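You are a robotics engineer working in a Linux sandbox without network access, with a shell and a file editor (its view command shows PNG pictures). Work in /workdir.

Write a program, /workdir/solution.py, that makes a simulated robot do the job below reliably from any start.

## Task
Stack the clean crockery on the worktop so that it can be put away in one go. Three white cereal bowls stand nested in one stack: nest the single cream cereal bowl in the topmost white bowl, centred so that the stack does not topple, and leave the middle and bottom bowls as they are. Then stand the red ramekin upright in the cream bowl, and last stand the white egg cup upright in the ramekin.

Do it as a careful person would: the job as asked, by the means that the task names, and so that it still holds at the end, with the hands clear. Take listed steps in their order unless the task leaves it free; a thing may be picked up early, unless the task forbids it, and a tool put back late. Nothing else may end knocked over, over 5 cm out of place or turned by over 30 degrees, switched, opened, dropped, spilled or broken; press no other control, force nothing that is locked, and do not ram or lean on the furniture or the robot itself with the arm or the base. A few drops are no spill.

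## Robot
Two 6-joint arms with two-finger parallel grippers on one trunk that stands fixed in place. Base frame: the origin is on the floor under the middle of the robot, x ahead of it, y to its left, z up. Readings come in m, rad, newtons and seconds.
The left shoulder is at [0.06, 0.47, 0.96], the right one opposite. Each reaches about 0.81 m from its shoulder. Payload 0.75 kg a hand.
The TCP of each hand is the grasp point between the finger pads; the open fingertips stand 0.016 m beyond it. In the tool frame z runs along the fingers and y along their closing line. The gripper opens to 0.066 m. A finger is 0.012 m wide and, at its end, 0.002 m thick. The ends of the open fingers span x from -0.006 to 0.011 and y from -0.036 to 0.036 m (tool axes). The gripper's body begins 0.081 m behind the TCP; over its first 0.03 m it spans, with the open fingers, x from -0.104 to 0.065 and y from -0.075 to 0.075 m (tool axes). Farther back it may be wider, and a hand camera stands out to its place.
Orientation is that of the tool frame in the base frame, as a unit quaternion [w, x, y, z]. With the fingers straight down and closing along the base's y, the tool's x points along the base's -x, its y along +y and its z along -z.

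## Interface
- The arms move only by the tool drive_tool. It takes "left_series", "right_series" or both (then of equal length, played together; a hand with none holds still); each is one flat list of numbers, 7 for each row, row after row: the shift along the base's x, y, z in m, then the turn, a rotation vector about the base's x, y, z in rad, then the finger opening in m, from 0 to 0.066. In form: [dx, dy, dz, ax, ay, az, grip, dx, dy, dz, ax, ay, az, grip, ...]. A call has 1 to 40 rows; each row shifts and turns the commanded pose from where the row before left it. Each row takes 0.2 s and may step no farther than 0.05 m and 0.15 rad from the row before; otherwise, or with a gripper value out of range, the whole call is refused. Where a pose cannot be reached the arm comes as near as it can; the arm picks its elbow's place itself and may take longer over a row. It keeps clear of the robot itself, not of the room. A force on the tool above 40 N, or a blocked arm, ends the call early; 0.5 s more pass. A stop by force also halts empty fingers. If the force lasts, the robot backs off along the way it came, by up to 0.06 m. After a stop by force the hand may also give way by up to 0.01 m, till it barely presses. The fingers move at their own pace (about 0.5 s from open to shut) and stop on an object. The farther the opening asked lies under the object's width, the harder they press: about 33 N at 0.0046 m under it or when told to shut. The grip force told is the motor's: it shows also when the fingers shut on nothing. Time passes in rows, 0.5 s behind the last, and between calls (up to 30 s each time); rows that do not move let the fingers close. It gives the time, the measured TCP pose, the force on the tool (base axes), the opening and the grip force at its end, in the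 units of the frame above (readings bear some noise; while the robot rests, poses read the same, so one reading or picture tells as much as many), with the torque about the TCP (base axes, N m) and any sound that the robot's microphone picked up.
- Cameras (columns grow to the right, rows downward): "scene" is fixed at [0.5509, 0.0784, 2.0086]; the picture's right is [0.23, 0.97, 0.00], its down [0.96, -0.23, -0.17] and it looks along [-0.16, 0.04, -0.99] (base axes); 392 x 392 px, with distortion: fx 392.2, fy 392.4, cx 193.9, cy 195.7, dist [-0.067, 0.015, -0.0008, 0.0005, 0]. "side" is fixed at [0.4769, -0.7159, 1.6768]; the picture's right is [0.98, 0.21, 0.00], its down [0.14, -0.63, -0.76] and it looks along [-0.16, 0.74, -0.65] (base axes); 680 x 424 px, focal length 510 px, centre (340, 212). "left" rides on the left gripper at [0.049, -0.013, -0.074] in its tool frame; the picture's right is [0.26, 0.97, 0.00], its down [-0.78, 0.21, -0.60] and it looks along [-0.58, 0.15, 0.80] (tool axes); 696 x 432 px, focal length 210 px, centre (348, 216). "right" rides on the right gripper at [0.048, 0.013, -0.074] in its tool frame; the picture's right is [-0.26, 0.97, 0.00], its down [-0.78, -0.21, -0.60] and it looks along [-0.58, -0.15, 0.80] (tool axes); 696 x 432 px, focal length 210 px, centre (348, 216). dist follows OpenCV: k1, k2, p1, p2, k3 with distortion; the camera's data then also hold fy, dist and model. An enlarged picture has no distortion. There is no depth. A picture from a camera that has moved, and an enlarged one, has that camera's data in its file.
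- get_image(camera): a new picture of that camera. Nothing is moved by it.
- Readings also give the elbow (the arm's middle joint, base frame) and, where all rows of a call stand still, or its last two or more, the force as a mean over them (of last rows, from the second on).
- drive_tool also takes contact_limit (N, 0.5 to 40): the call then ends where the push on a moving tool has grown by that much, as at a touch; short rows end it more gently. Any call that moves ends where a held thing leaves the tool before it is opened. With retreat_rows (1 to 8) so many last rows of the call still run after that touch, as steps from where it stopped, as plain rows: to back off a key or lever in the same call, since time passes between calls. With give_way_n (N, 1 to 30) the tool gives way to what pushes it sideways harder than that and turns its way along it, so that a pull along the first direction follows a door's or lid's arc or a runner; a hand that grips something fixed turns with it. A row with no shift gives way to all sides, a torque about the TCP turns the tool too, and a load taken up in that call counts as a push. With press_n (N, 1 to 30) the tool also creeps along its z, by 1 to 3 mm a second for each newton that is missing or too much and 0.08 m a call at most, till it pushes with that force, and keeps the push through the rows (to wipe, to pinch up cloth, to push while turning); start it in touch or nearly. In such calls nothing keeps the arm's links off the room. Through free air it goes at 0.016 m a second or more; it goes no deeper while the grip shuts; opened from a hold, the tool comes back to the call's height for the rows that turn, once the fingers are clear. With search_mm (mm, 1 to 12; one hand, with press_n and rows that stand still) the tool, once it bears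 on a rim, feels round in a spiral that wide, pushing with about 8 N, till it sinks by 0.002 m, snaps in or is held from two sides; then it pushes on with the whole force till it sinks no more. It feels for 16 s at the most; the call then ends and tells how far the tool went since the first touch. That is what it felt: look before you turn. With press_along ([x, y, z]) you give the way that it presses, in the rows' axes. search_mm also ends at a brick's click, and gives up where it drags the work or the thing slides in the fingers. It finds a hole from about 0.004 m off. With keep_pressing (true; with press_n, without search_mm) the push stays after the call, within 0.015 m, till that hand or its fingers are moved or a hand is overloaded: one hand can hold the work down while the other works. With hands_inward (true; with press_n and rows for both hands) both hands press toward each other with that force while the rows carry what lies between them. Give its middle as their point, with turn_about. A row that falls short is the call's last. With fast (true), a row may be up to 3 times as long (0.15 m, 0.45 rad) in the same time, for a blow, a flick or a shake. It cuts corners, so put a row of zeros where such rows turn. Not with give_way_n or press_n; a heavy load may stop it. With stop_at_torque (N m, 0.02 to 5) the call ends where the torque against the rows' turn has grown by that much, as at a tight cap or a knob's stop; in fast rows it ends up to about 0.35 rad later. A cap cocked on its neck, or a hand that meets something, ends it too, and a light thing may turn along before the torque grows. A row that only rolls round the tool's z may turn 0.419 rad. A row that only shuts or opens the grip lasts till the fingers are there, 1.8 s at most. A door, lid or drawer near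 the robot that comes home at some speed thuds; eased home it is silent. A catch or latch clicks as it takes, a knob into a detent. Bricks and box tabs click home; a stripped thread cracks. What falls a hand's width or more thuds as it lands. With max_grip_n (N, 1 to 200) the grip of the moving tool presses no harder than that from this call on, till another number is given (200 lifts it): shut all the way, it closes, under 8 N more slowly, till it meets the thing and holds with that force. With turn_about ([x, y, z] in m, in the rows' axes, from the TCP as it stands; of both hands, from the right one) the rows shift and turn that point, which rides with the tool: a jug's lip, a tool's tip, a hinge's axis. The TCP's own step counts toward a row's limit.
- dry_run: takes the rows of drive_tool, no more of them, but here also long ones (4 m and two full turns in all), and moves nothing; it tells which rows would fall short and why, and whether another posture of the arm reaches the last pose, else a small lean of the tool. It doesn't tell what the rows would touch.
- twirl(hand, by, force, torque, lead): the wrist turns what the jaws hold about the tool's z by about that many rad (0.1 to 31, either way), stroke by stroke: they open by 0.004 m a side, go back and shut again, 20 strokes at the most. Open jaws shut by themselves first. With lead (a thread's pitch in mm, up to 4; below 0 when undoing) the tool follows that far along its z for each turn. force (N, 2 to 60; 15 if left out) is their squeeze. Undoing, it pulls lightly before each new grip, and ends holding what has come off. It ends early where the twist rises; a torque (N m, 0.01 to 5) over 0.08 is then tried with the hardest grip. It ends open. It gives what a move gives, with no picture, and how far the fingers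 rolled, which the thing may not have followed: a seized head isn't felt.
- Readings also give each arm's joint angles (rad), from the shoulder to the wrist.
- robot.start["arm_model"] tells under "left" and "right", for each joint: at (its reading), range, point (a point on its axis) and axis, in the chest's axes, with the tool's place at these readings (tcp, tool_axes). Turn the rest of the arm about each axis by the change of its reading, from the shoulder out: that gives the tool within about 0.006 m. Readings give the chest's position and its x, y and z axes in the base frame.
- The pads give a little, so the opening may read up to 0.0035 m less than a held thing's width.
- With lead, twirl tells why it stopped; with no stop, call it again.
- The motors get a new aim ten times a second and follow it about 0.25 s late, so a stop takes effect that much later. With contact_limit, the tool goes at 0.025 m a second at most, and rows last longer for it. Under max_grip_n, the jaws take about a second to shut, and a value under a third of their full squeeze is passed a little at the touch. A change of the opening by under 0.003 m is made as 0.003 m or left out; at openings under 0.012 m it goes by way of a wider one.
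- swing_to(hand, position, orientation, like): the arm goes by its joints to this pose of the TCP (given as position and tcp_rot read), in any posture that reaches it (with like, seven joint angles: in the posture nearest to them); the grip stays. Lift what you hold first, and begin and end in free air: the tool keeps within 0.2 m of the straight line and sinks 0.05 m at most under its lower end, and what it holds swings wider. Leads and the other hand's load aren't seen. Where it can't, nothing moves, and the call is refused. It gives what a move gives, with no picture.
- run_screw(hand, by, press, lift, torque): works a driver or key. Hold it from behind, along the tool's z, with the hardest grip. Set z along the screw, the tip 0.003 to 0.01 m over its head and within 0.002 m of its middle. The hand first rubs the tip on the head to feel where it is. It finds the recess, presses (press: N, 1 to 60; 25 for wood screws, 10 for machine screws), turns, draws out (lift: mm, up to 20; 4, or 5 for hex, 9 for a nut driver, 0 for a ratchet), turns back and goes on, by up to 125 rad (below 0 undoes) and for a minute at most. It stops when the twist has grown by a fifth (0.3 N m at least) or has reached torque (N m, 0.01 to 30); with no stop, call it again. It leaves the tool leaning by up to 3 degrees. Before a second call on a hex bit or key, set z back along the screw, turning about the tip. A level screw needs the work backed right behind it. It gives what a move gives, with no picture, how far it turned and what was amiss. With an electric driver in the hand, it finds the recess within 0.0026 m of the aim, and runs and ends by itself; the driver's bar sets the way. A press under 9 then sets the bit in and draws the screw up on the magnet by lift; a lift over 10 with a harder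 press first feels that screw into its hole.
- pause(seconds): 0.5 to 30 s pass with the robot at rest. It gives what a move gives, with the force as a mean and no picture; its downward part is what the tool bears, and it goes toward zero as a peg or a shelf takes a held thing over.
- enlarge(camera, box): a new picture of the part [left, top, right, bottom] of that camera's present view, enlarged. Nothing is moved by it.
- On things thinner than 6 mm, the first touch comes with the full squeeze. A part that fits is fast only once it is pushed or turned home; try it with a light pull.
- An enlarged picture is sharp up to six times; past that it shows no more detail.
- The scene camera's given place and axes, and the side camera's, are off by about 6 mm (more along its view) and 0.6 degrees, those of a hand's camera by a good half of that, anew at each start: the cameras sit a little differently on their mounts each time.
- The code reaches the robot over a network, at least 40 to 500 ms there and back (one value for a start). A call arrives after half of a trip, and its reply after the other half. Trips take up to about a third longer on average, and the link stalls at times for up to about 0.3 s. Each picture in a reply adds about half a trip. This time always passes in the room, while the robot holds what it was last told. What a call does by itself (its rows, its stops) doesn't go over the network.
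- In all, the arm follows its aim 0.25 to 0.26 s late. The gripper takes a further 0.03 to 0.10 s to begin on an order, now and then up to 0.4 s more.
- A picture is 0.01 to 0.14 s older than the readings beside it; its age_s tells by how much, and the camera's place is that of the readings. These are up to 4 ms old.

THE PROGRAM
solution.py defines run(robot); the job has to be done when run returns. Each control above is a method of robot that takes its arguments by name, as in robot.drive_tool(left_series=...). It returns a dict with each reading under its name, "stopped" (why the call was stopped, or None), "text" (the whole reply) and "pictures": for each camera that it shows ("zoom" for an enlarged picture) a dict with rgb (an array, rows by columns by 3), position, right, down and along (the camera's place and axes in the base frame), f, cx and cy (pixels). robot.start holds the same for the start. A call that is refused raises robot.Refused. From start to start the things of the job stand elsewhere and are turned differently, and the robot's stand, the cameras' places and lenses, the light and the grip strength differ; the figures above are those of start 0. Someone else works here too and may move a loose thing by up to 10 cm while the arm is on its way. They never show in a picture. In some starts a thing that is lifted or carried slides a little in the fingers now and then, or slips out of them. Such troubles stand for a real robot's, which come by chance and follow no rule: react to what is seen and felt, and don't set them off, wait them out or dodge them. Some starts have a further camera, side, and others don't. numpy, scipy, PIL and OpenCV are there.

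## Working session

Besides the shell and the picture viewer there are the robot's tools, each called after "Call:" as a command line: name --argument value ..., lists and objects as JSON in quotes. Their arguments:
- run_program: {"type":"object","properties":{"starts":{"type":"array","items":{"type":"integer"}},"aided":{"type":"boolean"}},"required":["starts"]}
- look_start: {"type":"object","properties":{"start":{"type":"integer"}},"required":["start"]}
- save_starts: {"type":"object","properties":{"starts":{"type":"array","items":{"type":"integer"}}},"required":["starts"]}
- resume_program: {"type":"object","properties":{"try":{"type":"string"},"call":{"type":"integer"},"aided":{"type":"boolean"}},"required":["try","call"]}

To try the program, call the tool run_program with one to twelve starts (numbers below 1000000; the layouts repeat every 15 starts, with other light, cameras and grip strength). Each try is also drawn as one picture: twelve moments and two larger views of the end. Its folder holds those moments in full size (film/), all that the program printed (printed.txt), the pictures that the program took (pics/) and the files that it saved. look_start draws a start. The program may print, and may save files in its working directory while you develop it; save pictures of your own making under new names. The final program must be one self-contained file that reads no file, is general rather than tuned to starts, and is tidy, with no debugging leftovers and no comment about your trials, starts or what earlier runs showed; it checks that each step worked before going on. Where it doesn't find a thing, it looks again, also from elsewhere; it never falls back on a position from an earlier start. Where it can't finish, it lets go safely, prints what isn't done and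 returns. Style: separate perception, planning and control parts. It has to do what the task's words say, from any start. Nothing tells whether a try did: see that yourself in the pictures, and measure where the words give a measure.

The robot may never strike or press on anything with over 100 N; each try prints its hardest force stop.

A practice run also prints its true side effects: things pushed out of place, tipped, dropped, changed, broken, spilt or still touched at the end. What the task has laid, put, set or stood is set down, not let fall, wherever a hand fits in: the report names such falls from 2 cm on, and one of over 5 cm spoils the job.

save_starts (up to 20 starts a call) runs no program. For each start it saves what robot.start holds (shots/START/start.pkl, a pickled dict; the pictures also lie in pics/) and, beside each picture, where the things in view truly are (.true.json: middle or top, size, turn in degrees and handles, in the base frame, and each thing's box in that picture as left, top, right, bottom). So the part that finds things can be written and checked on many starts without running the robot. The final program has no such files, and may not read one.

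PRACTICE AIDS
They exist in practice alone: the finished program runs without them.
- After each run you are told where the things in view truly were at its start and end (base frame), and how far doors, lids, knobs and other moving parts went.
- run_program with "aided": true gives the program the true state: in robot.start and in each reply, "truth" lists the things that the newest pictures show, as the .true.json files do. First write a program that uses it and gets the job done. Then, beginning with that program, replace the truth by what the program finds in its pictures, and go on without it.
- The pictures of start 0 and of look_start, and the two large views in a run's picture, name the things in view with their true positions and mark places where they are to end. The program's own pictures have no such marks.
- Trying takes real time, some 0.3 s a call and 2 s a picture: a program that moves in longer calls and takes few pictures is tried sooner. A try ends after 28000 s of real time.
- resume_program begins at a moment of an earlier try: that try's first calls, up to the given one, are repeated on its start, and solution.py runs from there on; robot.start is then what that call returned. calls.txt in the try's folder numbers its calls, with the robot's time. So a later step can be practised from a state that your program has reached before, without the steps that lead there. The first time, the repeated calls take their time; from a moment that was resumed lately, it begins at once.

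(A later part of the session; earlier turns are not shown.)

```bash
cd /workdir && ls && wc -l src/* dev/*.py && cat src/a_head.py src/b_models.py
```

```text
dev
mk.sh
pics
runs
shots
solution.py
src
start0
tools_list.py
    78 src/a_head.py
   203 src/b_models.py
   375 src/c_vision.py
   201 src/d_survey.py
   245 src/e_plan.py
   154 src/f_arm.py
   194 src/g_job.py
    43 dev/base.py
    24 dev/fitprof.py
    11 dev/grid.py
    24 dev/lib.py
    13 dev/mont.py
    48 dev/prof.py
    16 dev/rp.py
    99 dev/suffix.py
    23 dev/t1.py
    15 dev/t10.py
    22 dev/t11.py
    14 dev/t12.py
    23 dev/t13.py
     8 dev/t2.py
    61 dev/t3.py
    54 dev/t4.py
    17 dev/t5.py
    13 dev/t6.py
    25 dev/t7.py
     7 dev/t8.py
    12 dev/t9.py
  2022 total
"""Stack the crockery: cream bowl into the white stack, ramekin into it, egg cup into the ramekin.

Models      shapes of the crockery and of the hand, kinematics of the arms
Perception  outlines of those shapes are fitted to the edges in the pictures
Planning    choice of arm, grasp and way, by reach and clearance
Control     moves, guided by the hand's camera, and the check after each step
"""
import itertools
from dataclasses import dataclass, field, replace

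import cv2
import numpy as np
from scipy import ndimage
from scipy.interpolate import PchipInterpolator
from scipy.linalg import block_diag
from scipy.spatial.transform import Rotation

UP = np.array([0.0, 0.0, 1.0])
WORKTOP = 0.91
OPEN = 0.066


def turn(vector):
    """Rotation matrix of a rotation vector."""
    return Rotation.from_rotvec(vector).as_matrix()


def turn_vector(matrix):
    return Rotation.from_matrix(matrix).as_rotvec()


def unit(vector):
    return vector / np.maximum(np.linalg.norm(vector, axis=-1, keepdims=True), 1e-12)


def angle_between(a, b):
    return float(np.arccos(np.clip(a @ b, -1.0, 1.0)))


def turn_onto(a, b):
    """The smallest rotation that takes direction a to direction b."""
    return turn(unit(np.cross(a, b)) * angle_between(a, b))


@dataclass(frozen=True)
class Pose:
    p: np.ndarray
    R: np.ndarray = field(default_factory=lambda: np.eye(3))

    def __matmul__(self, other):
        return Pose(self.p + self.R @ other.p, self.R @ other.R)

    def inverse(self):
        return Pose(-self.R.T @ self.p, self.R.T)

    def outward(self, points):
        """Points of this frame, in the outer frame."""
        return points @ self.R.T + self.p

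    def inward(self, points):
        """Points of the outer frame, in this frame."""
        return (points - self.p) @ self.R

    def shifted(self, shift):
        return Pose(self.p + shift, self.R)

    def towards(self, other, share):
        return Pose(self.p + share * (other.p - self.p), turn(share * turn_vector(other.R @ self.R.T)) @ self.R)

    @property
    def axis(self):
        return self.R[:, 2]

    @property
    def tilt(self):
        return angle_between(self.axis, UP)


# ---------------------------------------------------------------- models

class Shape:
    """A body of revolution. Its section (radius, height in mm) runs from the middle of the foot
    up the outside, over the rim and down the inside. The origin is the middle of the foot.
    red_to is the place in the section where a red outside meets the white inside."""
    CELL = 0.0005
    MARGIN = 0.02

    def __init__(self, section, red_to=None):
        corners = np.array(section, float) / 1000
        along = np.r_[0, np.cumsum(np.linalg.norm(np.diff(corners, axis=0), axis=1))]
        steps = np.arange(0, along[-1], 0.0003)
        self.line = ndimage.gaussian_filter1d(PchipInterpolator(along, corners)(steps), 1.5, axis=0, mode="nearest")
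        tangent = unit(np.gradient(self.line, axis=0))
        self.normal = np.c_[tangent[:, 1], -tangent[:, 0]]
        self.radius, self.height = self.line.max(0)
        self.red_to = None if red_to is None else np.array(red_to) / 1000
        size = np.ceil((self.line.max(0) + [self.MARGIN, 2 * self.MARGIN]) / self.CELL).astype(int)
        solid = np.zeros((size[1], size[0]), np.uint8)
        outline = np.r_[[[0, self.line[0, 1]]], self.line, [[0, self.line[-1, 1]]]] + [0, self.MARGIN]
        cv2.fillPoly(solid, [np.round(outline / self.CELL * 16).astype(np.int32)], 1, shift=4)
        inside, outside = ndimage.distance_transform_edt(solid), ndimage.distance_transform_edt(1 - solid)
        self.field = np.where(solid > 0, 1 - inside, outside) * self.CELL

    def distance(self, points):
        """Signed distance from the surface, for points in the shape's frame."""
        r = np.hypot(points[..., 0], points[..., 1]) / self.CELL
        z = (points[..., 2] + self.MARGIN) / self.CELL
        ri, zi = np.minimum(r, self.field.shape[1] - 1), np.clip(z, 0, self.field.shape[0] - 1)
        return self.field[(zi + 0.5).astype(int), (ri + 0.5).astype(int)] + np.hypot(r - ri, z - zi) * self.CELL

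    def contour(self, eye, spacing):
        """Points where lines of sight from the eye graze the surface, and the normals there."""
        reach, bearing = max(np.hypot(eye[0], eye[1]), 1e-6), np.arctan2(eye[1], eye[0])
        (r, z), (nr, nz) = self.line.T, self.normal.T
        level = nr * r + nz * (z - eye[2])
        angles = np.arange(0.25, np.pi * self.radius / spacing * 2) * spacing / self.radius / 2
        facing = level[:, None] - (nr * reach)[:, None] * np.cos(angles)
        row, column = np.nonzero(facing[:-1] * facing[1:] < 0)
        share = facing[row, column] / (facing[row, column] - facing[row + 1, column])
        steep = np.nonzero(np.abs(level) < np.abs(nr) * reach)[0]
        index = np.r_[row + share, steep]
        angle = np.r_[angles[column], np.arccos(level[steep] / (nr[steep] * reach))]
        index, angle = np.r_[index, index], bearing + np.r_[angle, -angle]
        r, z, nr, nz = (np.interp(index, np.arange(len(v)), v) for v in (r, z, nr, nz))
        points = np.c_[r * np.cos(angle), r * np.sin(angle), z]
        normals = np.c_[nr * np.cos(angle), nr * np.sin(angle), nz]
        cells = np.round(np.c_[points / spacing, normals * 0.9]).astype(int)
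        keep = np.unique(cells, axis=0, return_index=True)[1]
        return points[keep], normals[keep]

    def skin(self, spacing=0.012):
        """Points all over the surface."""
        rows = self.line[:: int(spacing / 0.0003 / 2)]
        return np.concatenate([circle(r, z, max(3, int(2 * np.pi * r / spacing))) for r, z in rows])


def circle(radius, height, count):
    angle = np.arange(count) * 2 * np.pi / count
    return np.c_[radius * np.cos(angle), radius * np.sin(angle), np.full(count, height)]


def nested(section, count, pitch):
    """The section of so many bowls in a stack, as one body."""
    rim = int(np.argmax([z for _, z in section]))
    outside, inside = section[:rim], section[rim:]
    seam = section[rim][1] - 13
    whole = []
    for level in range(count):
        part = [c for c in outside if level == 0 or c[1] >= seam - pitch]
        part += [c for c in inside if level == count - 1 or c[1] >= seam]
        whole += [(r, z + level * pitch) for r, z in part]
    return whole


NEST_PITCH = 0.0245
BOWL_SECTION = [(0, 0), (30, 0), (32, 1), (33.5, 5), (42.8, 11), (50.8, 17.6), (58.2, 25.6), (64.7, 35.2), (69.4, 45),
                (72.5, 55), (74.5, 65), (74, 67.4), (72.9, 68), (71.9, 67.2), (71.6, 64.8), (69.4, 55.8), (66.2, 46.4),
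                (61.8, 37), (55.8, 27.7), (48.8, 20), (41.5, 14.2), (32, 9.3), (29, 8), (0, 8)]
RAMEKIN_SECTION = [(0, 0), (39.3, 0), (42.4, 1.5), (42.9, 8), (43.2, 22), (43.5, 36), (44.3, 39), (44.7, 43), (43.6, 45.3),
                   (42, 46), (40.4, 45.3), (39.6, 43), (39.3, 36), (38, 10), (36, 7.5), (0, 7.5)]
EGG_CUP_SECTION = [(0, 0), (20, 0), (21.1, 1.5), (20.2, 3.5), (14.3, 8.3), (10.5, 14.4), (10.2, 18.8), (12.3, 24.8),
                   (17.7, 30.3), (21.9, 36), (23.4, 45), (24.6, 59), (24.3, 61.5), (22.9, 62), (21.7, 61.2), (21.3, 59),
                   (20.5, 45), (18.1, 37), (12, 31), (0, 28)]
STACK, BOWL, RAMEKIN, EGG_CUP = "white bowls", "cream bowl", "ramekin", "egg cup"
SHAPES = {
    STACK: Shape(nested(BOWL_SECTION, 3, NEST_PITCH * 1000)),
    BOWL: Shape(BOWL_SECTION),
    RAMEKIN: Shape(RAMEKIN_SECTION, red_to=(42.2, 46)),
    EGG_CUP: Shape(EGG_CUP_SECTION),
}

# One finger in mm: tool x, outward from the gap, tool z. Its edges, and the convex pieces that it is made of.
FINGER_BACK = [(8.9, -0.1, 15.5), (18.7, 6.0, -37.2), (20.7, 5.8, -40.6), (26.5, 6.7, -46.4), (27.9, 7.2, -50.2),
               (27.3, 7.9, -53.2)]
FINGER_EDGES = [
    [(-24.6, 6.3, -51.3), (-0.8, -0.3, 14.9)] + FINGER_BACK,
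    [(8.7, 2.3, 15.5), (19.4, 24.1, -36.7)],
    [(17.5, 7.0, -51.0), (10.7, 6.2, -43.8), (2.7, 1.7, -2.1), (-16.8, 7.0, -56.4), (18.1, 6.0, -56.6)],
]
FINGER_BLADE = [(-0.8, 0, 15.5), (8.9, 0, 15.5), (-0.8, 2.3, 15.5), (8.9, 2.3, 15.5),
                (-19.5, 5, -37), (19, 6, -37), (-19.5, 24, -37), (19.4, 24, -37)]
FINGER_ROOT = [(x, y, z) for y in (6, 26.5) for x, z in ((19, -37), (26.5, -45.5), (28.5, -51), (26, -57), (-25, -54), (-19.5, -37))]
FINGER_BASE = list(itertools.product((-19, 19.5), (7, 26.5), (-55, -81)))


def on_fingers(points_mm, gap):
    """Points of one finger, placed on both fingers, in the tool's frame."""
    points = np.array(points_mm, float) / 1000 + [0, gap / 2, 0]
    return [points, points * [1, -1, 1]]


def box_skin(low, high, spacing):
    """Points on the faces of a box given in mm."""
    axes = [np.linspace(a, b, int(abs(b - a) / spacing) + 2) for a, b in zip(low, high)]
    grid = np.stack(np.meshgrid(*axes), -1).reshape(-1, 3)
    return grid[np.any((grid == low) | (grid == high), axis=1)]


def finger_skin():
    """Points on one finger, in mm."""
    tip, root = np.array(FINGER_BLADE[:4], float), np.array(FINGER_BLADE[4:], float)
    weights = np.array([[(1 - a) * (1 - b), a * (1 - b), (1 - a) * b, a * b] for a in np.linspace(0, 1, 5) for b in (0, 1)])
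    blade = [weights @ (tip + share * (root - tip)) for share in np.linspace(0, 1, 16)]
    return np.concatenate(blade + [box_skin((-25, 6, -81), (28.5, 26.5, -45), 12)])


FINGER_SKIN = finger_skin()
FINGER_TIP = np.array([0.004, 0.0, 0.0155])
BODY_SKIN = np.concatenate([box_skin((-104, -75, -125), (65, 75, -81), 20), box_skin((40, -24, -81), (66, 24, -68), 12),
                            box_skin((-50, -55, -250), (50, 55, -140), 30)]) / 1000


def hand_skin(gap):
    return np.concatenate(on_fingers(FINGER_SKIN, gap) + [BODY_SKIN])


def spins(axis, angles):
    """Rotation matrices about a coordinate axis."""
    skew = np.cross(np.eye(3), np.eye(3)[axis])
    return np.eye(3) + np.multiply.outer(np.sin(angles), skew) + np.multiply.outer(1 - np.cos(angles), skew @ skew)


class Kinematics:
    """An arm with its elbow up. Its angles: bearing, upper arm from the vertical, elbow, and three of the wrist."""
    UPPER_ARM, FOREARM, HAND = 0.306, 0.300, 0.200
    REACH, EASY_REACH, FOLD = 0.588, 0.54, 0.2
    LOW = np.array([-2.0, -1.2, 0.0, -2.6, 0.25, -2.9])
    HIGH = np.array([2.0, 1.35, 2.7, 2.6, 2.12, 2.9])

    def __init__(self, side):
        self.outward = 1 if side == "left" else -1
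        self.shoulder = np.array([0.06, 0.47 * self.outward, 0.96])

    def wrist(self, p, R):
        return p - self.HAND * R[..., 2] - self.shoulder

    def angles(self, p, R):
        wrist = self.wrist(p, R)
        span = np.clip(np.linalg.norm(wrist, axis=-1), 0.05, self.UPPER_ARM + self.FOREARM)
        bearing = np.arctan2(wrist[..., 1], wrist[..., 0])
        slope = np.arctan2(np.hypot(wrist[..., 0], wrist[..., 1]), wrist[..., 2])
        upper, fore = (slope + sign * np.arccos(np.minimum((a * a + span * span - b * b) / (2 * a * span), 1))
                       for sign, a, b in ((-1, self.UPPER_ARM, self.FOREARM), (1, self.FOREARM, self.UPPER_ARM)))
        rest = np.swapaxes(spins(2, bearing) @ spins(1, fore), -1, -2) @ R
        return np.stack([bearing, upper, fore - upper, np.arctan2(rest[..., 1, 2], rest[..., 0, 2]),
                         np.arccos(np.clip(rest[..., 2, 2], -1, 1)), np.arctan2(rest[..., 2, 1], -rest[..., 2, 0])], -1)

    def angles_at(self, pose):
        return self.angles(pose.p, pose.R)

    def pose(self, angles):
        bearing, upper, elbow, twist, bend, roll = angles
        fore = upper + elbow
        R = spins(2, bearing) @ spins(1, fore) @ spins(2, twist) @ spins(1, bend) @ spins(2, roll)
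        wrist = spins(2, bearing) @ (self.UPPER_ARM * spins(1, upper) + self.FOREARM * spins(1, fore)) @ UP
        return Pose(self.shoulder + wrist + self.HAND * R[:, 2], R)

    def strain(self, p, R):
        """0 for an easy pose, rising toward the arm's limits, infinite beyond them."""
        span, angles = np.linalg.norm(self.wrist(p, R), axis=-1), self.angles(p, R)
        room = np.minimum(angles - self.LOW, self.HIGH - angles).min(-1)
        strain = (2 * (np.maximum(span - self.EASY_REACH, 0) / (self.REACH - self.EASY_REACH)) ** 2
                  + 2 * np.maximum(1 - room / 0.25, 0) ** 2 + 0.3 * angles[..., 3] ** 2 + 0.03 * angles[..., 5] ** 2)
        return np.where((span <= self.REACH + 1e-6) & (span > self.FOLD) & (room > 0), strain, np.inf)

    def lean_needed(self, p, R):
        """The turn about the TCP that brings the wrist within reach."""
        ray = p - self.shoulder
        length = np.linalg.norm(ray, axis=-1)
        widest = np.arccos(np.clip((length ** 2 + self.HAND ** 2 - self.REACH ** 2) / (2 * length * self.HAND), -1, 1))
        present = np.arccos(np.clip(np.sum(unit(ray) * R[..., 2], axis=-1), -1, 1))
        return unit(np.cross(R[..., 2], ray)) * np.maximum(present - widest, 0)[..., None]

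    def within_reach(self, pose):
        return Pose(pose.p, turn(self.lean_needed(pose.p, pose.R)) @ pose.R)

    def rest_pose(self, bearing):
        """Folded, fingers down, swung outward by that angle."""
        return self.pose([self.outward * bearing, -0.2, 1.4, 0.0, 1.85, 0.0])
```

```bash
cd /workdir && cat src/c_vision.py
```

```text
# ---------------------------------------------------------------- perception: fitting outlines

LIGHT_ON_DARK, RED, ANY_CONTRAST, FAINT = range(4)


class View:
    """A picture and its camera. The camera's frame has x right, y down and z along the view."""

    def __init__(self, picture):
        self.rgb = np.asarray(picture["rgb"], np.float32)
        self.smooth = cv2.GaussianBlur(self.rgb, (0, 0), 0.8)
        axes = np.column_stack([picture[k] for k in ("right", "down", "along")])
        self.pose = Pose(np.array(picture["position"], float), Rotation.from_matrix(axes).as_matrix())
        self.f = np.array([picture["f"], picture.get("fy", picture["f"])], float)
        self.centre = np.array([picture["cx"], picture["cy"]], float) - 0.5
        self.dist = np.array(picture.get("dist", np.zeros(5)), float)
        self.size = np.array(self.rgb.shape[1::-1])
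        self.hidden = np.zeros(self.rgb.shape[:2], np.uint8)
        self.blurs = {}

    def blurred(self, blur):
        """The blurred picture, and its falls to the right and downward."""
        if blur not in self.blurs:
            image = cv2.GaussianBlur(self.rgb, (0, 0), blur)
            self.blurs[blur] = image, [cv2.Sobel(image, cv2.CV_32F, *order, scale=-blur / 8) for order in ((1, 0), (0, 1))]
        return self.blurs[blur]

    def pixels(self, points):
        """Where points of the camera's frame show."""
        xy = points[..., :2] / np.maximum(points[..., 2:], 0.004)
        if self.dist.any():
            k1, k2, p1, p2, k3 = self.dist[:5]
            x, y = np.clip(xy[..., 0], -1.2, 1.2), np.clip(xy[..., 1], -1.2, 1.2)
            r2 = x * x + y * y
            gain = 1 + r2 * (k1 + r2 * (k2 + r2 * k3))
            xy = np.stack([x * gain + 2 * p1 * x * y + p2 * (r2 + 2 * x * x),
                           y * gain + 2 * p2 * x * y + p1 * (r2 + 2 * y * y)], -1)
        return xy * self.f + self.centre

    def project(self, points):
        return self.pixels(self.pose.inward(points))

    def shows(self, pixels):
        inside = np.all((pixels > 2) & (pixels < self.size - 3), axis=-1)
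        at = np.clip(pixels + 0.5, 0, self.size - 1).astype(int)
        return inside & (self.hidden[at[..., 1], at[..., 0]] == 0)

    def sample(self, pixels, image=None):
        grid = pixels.reshape(len(pixels), -1, 2).astype(np.float32)
        image = self.smooth if image is None else image
        values = cv2.remap(image, grid, None, cv2.INTER_LINEAR, borderMode=cv2.BORDER_REPLICATE)
        return values.reshape(pixels.shape[:-1] + (-1,))

    def hide_fingers(self, mount, gap):
        for piece in (FINGER_BLADE, FINGER_ROOT, FINGER_BASE):
            for points in on_fingers(piece, gap):
                outline = np.clip(self.pixels(mount.inward(points)), -5000, 5000).astype(np.int32)
                cv2.fillConvexPoly(self.hidden, cv2.convexHull(outline), 1)
        self.hidden = cv2.dilate(self.hidden, np.ones((7, 7), np.uint8))


@dataclass
class Outline:
    """The visible edges of a thing, in its own frame."""
    points: np.ndarray
    normals: np.ndarray
    kinds: np.ndarray

    def where(self, keep):
        return Outline(self.points[keep], self.normals[keep], self.kinds[keep])


def outline_of(name, camera, poses, spacing):
    """The edges that a camera sees of one thing among others, each with the contrast to be expected."""
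    shape, pose = SHAPES[name], poses[name]
    eye = pose.inward(camera.p)
    points, normals = shape.contour(eye, spacing)
    seam = np.zeros(len(points), bool)
    if shape.red_to is not None:
        outer = (np.sum(points[:, :2] * normals[:, :2], axis=1) > 0) & (points[:, 2] < shape.height - 0.0003)
        ring = circle(*shape.red_to, int(2 * np.pi * shape.red_to[0] / spacing))
        inward = unit(np.cross(np.cross(UP, ring), eye - ring)) * -np.sign(eye[2] - shape.height)
        points, normals = np.r_[points[outer], ring], np.r_[normals[outer], inward]
        seam = np.arange(len(points)) >= outer.sum()
    world = pose.outward(points)
    steps = np.arange(0.002, 0.17, 0.002)[:, None]
    sight = unit(camera.p - world)[:, None]
    clear = np.ones(len(points), bool)
    backed = np.zeros(len(points), bool)
    for other, other_pose in poses.items():
        depth = SHAPES[other].distance(other_pose.inward(world[:, None] + sight * np.r_[steps, -steps]))
        clear &= depth[:, :len(steps)].min(1, initial=1) > -0.0002
        if other == name or shape.red_to is None:
            backed |= depth[:, len(steps):].min(1, initial=1) < -0.0004
    kinds = np.where(backed & ~seam, ANY_CONTRAST, LIGHT_ON_DARK if shape.red_to is None else RED)
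    return Outline(points, normals, kinds).where(clear)


def image_edges(view, points, normals):
    """Pixels and unit normals in the picture of edge points given in the camera's frame."""
    pixels = view.pixels(points)
    tangents = unit(np.cross(normals, points))
    along = unit(view.pixels(points + 1e-4 * tangents) - pixels)
    across = np.c_[along[:, 1], -along[:, 0]]
    outward = view.pixels(points + 1e-4 * normals) - pixels
    return pixels, across * np.sign(np.sum(across * outward, axis=1))[:, None]


def edge_strength(falls, levels, kinds):
    """How much of an edge (0 to 1) a fall of colour per pixel is, for the kind of edge expected."""
    kinds = kinds.reshape((-1,) + (1,) * (falls.ndim - 2))
    either = np.abs(falls.mean(-1)) + np.abs(falls[..., 0] - falls[..., 2]) / 3
    fall = np.select([kinds == LIGHT_ON_DARK, kinds == RED, kinds == ANY_CONTRAST],
                     [falls[..., 0], 1.5 * (falls[..., 0] - falls[..., 1]), 2 * either], 4 * either)
    return np.maximum(fall, 0) / (np.maximum(fall, 0) + 3 + 0.06 * levels)


def find_edges(view, pixels, across, kinds, reach):
    """For each point, the offset along its normal to the likeliest edge, and that edge's strength."""
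    step = 0.5
    offsets = np.arange(-reach - 2 * step, reach + 2.5 * step, step)
    lines = pixels[:, None] + offsets[:, None] * across[:, None]
    aside = across[:, None, ::-1] * [1.2, -1.2]
    colours = (view.sample(lines) + view.sample(lines + aside) + view.sample(lines - aside)) / 3
    falls = (colours[:, :-2] - colours[:, 2:]) / (2 * step)
    offsets = offsets[1:-1]
    strength = edge_strength(falls, colours.mean((1, 2))[:, None], kinds) * view.shows(lines[:, 1:-1])
    before, middle, after = strength[:, :-2], strength[:, 1:-1], strength[:, 2:]
    peaks = middle * ((middle >= before) & (middle > after))
    best = np.argmax(peaks ** 2 * np.exp(-0.5 * (offsets[1:-1] / reach) ** 2), axis=1)
    rows = np.arange(len(best))
    a, b, c = before[rows, best], middle[rows, best], after[rows, best]
    fine = np.clip(0.5 * (a - c) / np.minimum(a - 2 * b + c, -1e-6), -0.5, 0.5)
    return offsets[best + 1] + step * fine, peaks[rows, best]


def shift_scores(view, points, normals, kinds, shifts, blur):
    """How well an outline (camera's frame) meets the picture's edges after each of many shifts."""
    image, slopes = view.blurred(blur)
    across = image_edges(view, points, normals)[1]
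    scores = []
    for batch in np.array_split(shifts, 1 + len(shifts) // 2000):
        pixels = view.pixels(points[:, None] + batch)
        falls = sum(view.sample(pixels, slope) * across[:, k, None, None] for k, slope in enumerate(slopes))
        strength = edge_strength(falls, view.sample(pixels, image).mean(-1), kinds)
        scores.append(np.where(view.shows(pixels), strength, 0.2).mean(0))
    return np.concatenate(scores)


def distinct_best(scores, places, apart, count):
    """Indices of the best few scores whose places lie so far apart."""
    scores, chosen = scores.copy(), []
    while len(chosen) < count and scores.max(initial=-np.inf) > -np.inf:
        chosen.append(np.argmax(scores))
        scores[np.linalg.norm(places - places[chosen[-1]], axis=1) < apart] = -np.inf
    return chosen


def best_shifts(view, points, normals, kinds, shifts, blur, count, costs=0.0):
    scores = shift_scores(view, points, normals, kinds, shifts, blur) - costs
    return shifts[distinct_best(scores, view.pixels(points.mean(0) + shifts), 3 * blur, count)]


def nudged(pose, change, pivot):
    """The pose after a shift and a turn (six numbers) about a point."""
    rotation = turn(change[3:])
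    return Pose(pivot + change[:3] + rotation @ (pose.p - pivot), rotation @ pose.R)


def change_between(pose, start, lever):
    """The shift and turn about a point of the body (lever, in its frame) that lead from start to pose."""
    return np.r_[pose.outward(lever) - start.outward(lever), turn_vector(pose.R @ start.R.T)]


def doubt(shift, tilt, height=None):
    """Standard deviations of a pose: in m sideways and in height, and in degrees."""
    return np.array([shift, shift, shift if height is None else height] + [np.radians(tilt)] * 3)


CAMERA = "camera"


@dataclass
class Fit:
    """Poses of the camera and the things, and for each thing how well the picture bears it out."""
    poses: dict
    support: dict = field(default_factory=dict)
    seen: dict = field(default_factory=dict)

    @property
    def quality(self):
        """The share of all the edges in sight that the picture bears out. A few edges alone count for little."""
        return sum(self.support[name] * seen for name, seen in self.seen.items()) / (sum(self.seen.values()) + 8)


class Fitter:
    """Adjusts the poses of a camera and of things till the things' outlines lie on a picture's edges.

    beliefs holds the expected pose of the camera and of each thing, doubts their standard deviations:
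    along and about the axes of a pivot, which lies level on a thing's top unless given. A held thing moves with the camera."""
    EDGE_NOISE = 2.0

    def __init__(self, view, beliefs, doubts, pivots, held=None):
        self.view, self.beliefs, self.held = view, beliefs, held
        self.pivots = {name: pivots.get(name) or Pose(pose.outward(SHAPES[name].height * UP)) for name, pose in beliefs.items()}
        self.levers = {name: beliefs[name].inward(pivot.p) for name, pivot in self.pivots.items()}
        axes = {name: np.kron(np.eye(2), self.pivots[name].R) for name in doubts}
        self.stiffness = {name: axes[name] / doubts[name] ** 2 @ axes[name].T for name in doubts}

    def in_camera(self, poses, name):
        camera = self.beliefs[CAMERA] if name == self.held else poses[CAMERA]
        return camera.inverse() @ poses[name]

    def outline(self, poses, name, pitch=4.0):
        local = {n: self.in_camera(poses, n) for n in poses if n != CAMERA}
        distance = np.linalg.norm(local[name].outward(SHAPES[name].height * UP))
        outline = outline_of(name, Pose(np.zeros(3)), local, max(pitch * distance / self.view.f[0], 0.0015))
        return outline.where(local[name].outward(outline.points)[:, 2] > 0.015)

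    def measure(self, poses, name, outline, reach):
        local = self.in_camera(poses, name)
        points = local.outward(outline.points)
        pixels, across = image_edges(self.view, points, outline.normals @ local.R.T)
        keep = self.view.shows(pixels)
        if keep.sum() < 8:
            return None
        offsets, strength = find_edges(self.view, pixels[keep], across[keep], outline.kinds[keep], reach)
        return outline.where(keep), pixels[keep] + offsets[:, None] * across[keep], across[keep], offsets, strength

    def refine(self, poses, names, reaches):
        poses = dict(poses)
        blocks = [CAMERA] + list(names)
        stiffness = block_diag(*(self.stiffness[b] for b in blocks))
        for reach in reaches:
            found = {name: self.measure(poses, name, self.outline(poses, name), reach) for name in names}
            for _ in range(3):
                drift = np.concatenate([change_between(poses[b], self.beliefs[b], self.levers[b]) for b in blocks])
                matrix, pull = stiffness.copy(), -stiffness @ drift
                for name, edges in found.items():
                    if edges is not None:
                        slopes, errors, weights = self.linearise(poses, name, edges, blocks, reach)
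                        matrix += (slopes.T * weights) @ slopes
                        pull += (slopes.T * weights) @ errors
                for block, change in zip(blocks, np.linalg.solve(matrix, pull).reshape(-1, 6)):
                    poses[block] = nudged(poses[block], change, poses[block].outward(self.levers[block]))
        return poses

    def linearise(self, poses, name, edges, blocks, reach):
        outline, targets, across, _, strength = edges
        camera = self.beliefs[CAMERA] if name == self.held else poses[CAMERA]
        world = poses[name].outward(outline.points)
        pixels = self.view.pixels(camera.inward(world))
        errors = np.sum((targets - pixels) * across, axis=1)
        slope = np.column_stack([np.sum((self.view.pixels(camera.inward(world + step)) - pixels) * across, axis=1)
                                 for step in 1e-5 * np.eye(3)]) / 1e-5
        slopes = np.zeros((len(world), len(blocks), 6))
        for block, sign in ((name, 1), (CAMERA, 0 if name == self.held else -1)):
            arm = world - poses[block].outward(self.levers[block])
            slopes[:, blocks.index(block)] = sign * np.c_[slope, np.cross(arm, slope)]
        trust = np.clip(strength / 0.6, 0, 1) ** 2 * np.where(outline.kinds == ANY_CONTRAST, 0.25, 1.0)
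        weights = trust / (1 + (errors / (0.25 * reach)) ** 2) ** 2 / self.EDGE_NOISE ** 2
        return slopes.reshape(len(world), -1), errors, weights

    def judge(self, poses, names):
        fit = Fit(poses)
        for name in names:
            edges = self.measure(poses, name, self.outline(poses, name), 3.0)
            fit.support[name], fit.seen[name] = 0.0, 0.0
            if edges is not None:
                outline, _, _, offsets, strength = edges
                weights = np.where(outline.kinds == ANY_CONTRAST, 0.25, 1.0)
                good = np.clip((strength - 0.15) / 0.25, 0, 1) * np.clip(2.2 - np.abs(offsets), 0, 1)
                fit.support[name], fit.seen[name] = float(good @ weights / weights.sum()), float(weights.sum())
        return fit

    def fit(self, poses, names, reaches):
        return self.judge(self.refine(poses, names, reaches), names)

    def scores(self, poses, name, shifts):
        """A rough match of a thing's outline after each of many shifts (base axes)."""
        outline, local = self.outline(poses, name, pitch=6.0), self.in_camera(poses, name)
        points, normals = local.outward(outline.points), outline.normals @ local.R.T
        pixels = self.view.pixels(points)
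        near = np.linalg.norm(np.clip(pixels, 0, self.view.size) - pixels, axis=1) < 40
        if near.sum() < 8:
            return np.zeros(len(shifts))
        return shift_scores(self.view, points[near], normals[near], outline.kinds[near], shifts @ self.beliefs[CAMERA].R, 2.5)

    def best_of(self, starts, name):
        best = Fit(self.beliefs)
        for poses in starts:
            if best.quality < 0.8:
                best = max(best, self.fit(poses, [name], (9, 6, 4, 3)), key=lambda fit: fit.quality)
        return best

    def search(self, name, moving, span):
        """Finds a thing that may lie up to span (m) from where it is expected, by moving it or the camera."""
        ray = self.pivots[name].p - self.beliefs[CAMERA].p
        step = 3 * max(np.linalg.norm(ray), 0.08) / self.view.f[0]
        side = np.arange(-int(span / step), int(span / step) + 1) * step
        grid = np.stack(np.meshgrid(side, side, np.linspace(-1, 1, 7) * min(0.6 * span, 0.02)), -1).reshape(-1, 3)
        grid = grid[np.linalg.norm(grid, axis=1) <= span]
        shifts = grid @ turn_onto(UP, unit(ray)).T
        scores = self.scores(self.beliefs, name, shifts) - 0.05 * np.sum(shifts ** 2, axis=1) / span ** 2
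        return self.best_of([{**self.beliefs, moving: self.beliefs[moving].shifted(shifts[k] * (-1 if moving == CAMERA else 1))}
                             for k in distinct_best(scores, grid[:, :2], 2.3 * step, 3)], name)

    def search_grip(self):
        """Finds the held thing after it has slid along its pivot's z or swung about its y."""
        name, pivot = self.held, self.pivots[self.held]
        slides, swings = np.arange(-0.024, 0.0241, 0.0012), np.radians(np.arange(-60, 61, 4))
        swung = [nudged(self.beliefs[name], np.r_[0, 0, 0, swing * pivot.R[:, 1]], pivot.p) for swing in swings]
        scores = np.concatenate([self.scores({**self.beliefs, name: pose}, name, np.outer(slides, pivot.axis)) for pose in swung])
        grid = np.array(list(itertools.product(range(len(swings)), range(len(slides)))))
        return self.best_of([{**self.beliefs, name: swung[i].shifted(slides[j] * pivot.axis)}
                             for i, j in grid[distinct_best(scores, grid, 3, 3)]], name)


def finger_outline(mount, gap, nearest):
    """Points along the fingers' edges from the tips back to tool z = nearest, with normals, in the tool's frame."""
    points, tangents = [], []
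    for edge in FINGER_EDGES:
        for corners in on_fingers(edge, gap):
            for a, b in zip(corners[:-1], corners[1:]):
                count = max(1, int(np.linalg.norm(b - a) / 0.0015))
                points.append(a + (np.arange(count)[:, None] + 0.5) / count * (b - a))
                tangents.append(np.tile(unit(b - a), (count, 1)))
    points, tangents = np.concatenate(points), np.concatenate(tangents)
    keep = points[:, 2] > nearest
    return points[keep], unit(np.cross(tangents, points - mount.p))[keep]


def refine_mount(shots, nominal, mount, reaches):
    """Adjusts a hand camera's pose on its tool till the fingers' edges match. Returns it with the share that do."""
    stiffness = 1 / doubt(0.005, 0.4) ** 2
    for reach in reaches:
        matrix = np.diag(stiffness)
        pull = -stiffness * change_between(mount, nominal, np.zeros(3))
        matches = []
        for view, gap in shots:
            points, normals = finger_outline(mount, gap, -0.06)
            pixels, across = image_edges(view, mount.inward(points), normals @ mount.R)
            offsets, strength = find_edges(view, pixels, across, np.full(len(points), FAINT), reach)
            slopes = np.column_stack([
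                np.sum((view.pixels(nudged(mount, step, mount.p).inward(points)) - pixels) * across, axis=1)
                for step in 1e-5 * np.eye(6)]) / 1e-5
            scale = 0.08 / np.linalg.norm(points - mount.p, axis=1)
            weights = (strength / (1 + (offsets / scale / (0.4 * reach)) ** 2) / scale / 1.5) ** 2
            matrix += (slopes.T * weights) @ slopes
            pull += (slopes.T * weights) @ offsets
            matches.append((np.clip(strength / 0.5, 0, 1) * np.clip(2 - np.abs(offsets) / scale, 0, 1))[view.shows(pixels)])
        mount = nudged(mount, np.linalg.solve(matrix, pull), mount.p)
    return mount, float(np.concatenate(matches).mean())


def calibrate_mount(shots, nominal):
    """Where a hand's camera truly sits, from pictures of its empty fingers, given as (view, gap).
    The tips give the line of sight; the near parts of the fingers give the distance along it."""
    view, gap = shots[-1]

    def candidates(mount, nearest, shifts, count, costs=0.0):
        points, normals = finger_outline(mount, gap, nearest)
        found = best_shifts(view, mount.inward(points), normals @ mount.R, np.full(len(points), FAINT), shifts, 1.7, count, costs)
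        return [mount.shifted(-mount.R @ shift) for shift in found]

    side, depth = np.arange(-0.012, 0.0121, 0.001), np.arange(-0.016, 0.0161, 0.002)
    box = np.stack(np.meshgrid(side, side, depth), -1).reshape(-1, 3)
    fits = []
    for rough in candidates(nominal, -0.02, box, 4, 0.02 * np.sum((box / [0.008, 0.008, 0.012]) ** 2, axis=1)):
        rough = refine_mount(shots, nominal, rough, (9, 7, 5, 4))[0]
        line = np.arange(-0.008, 0.008, 0.0003)[:, None] * unit(rough.inward(0.016 * UP))
        fits += [refine_mount(shots, nominal, mount, (7, 6, 5, 4, 3, 3)) for mount in candidates(rough, -0.06, line, 1)]
    return max(fits, key=lambda fit: fit[1])
```

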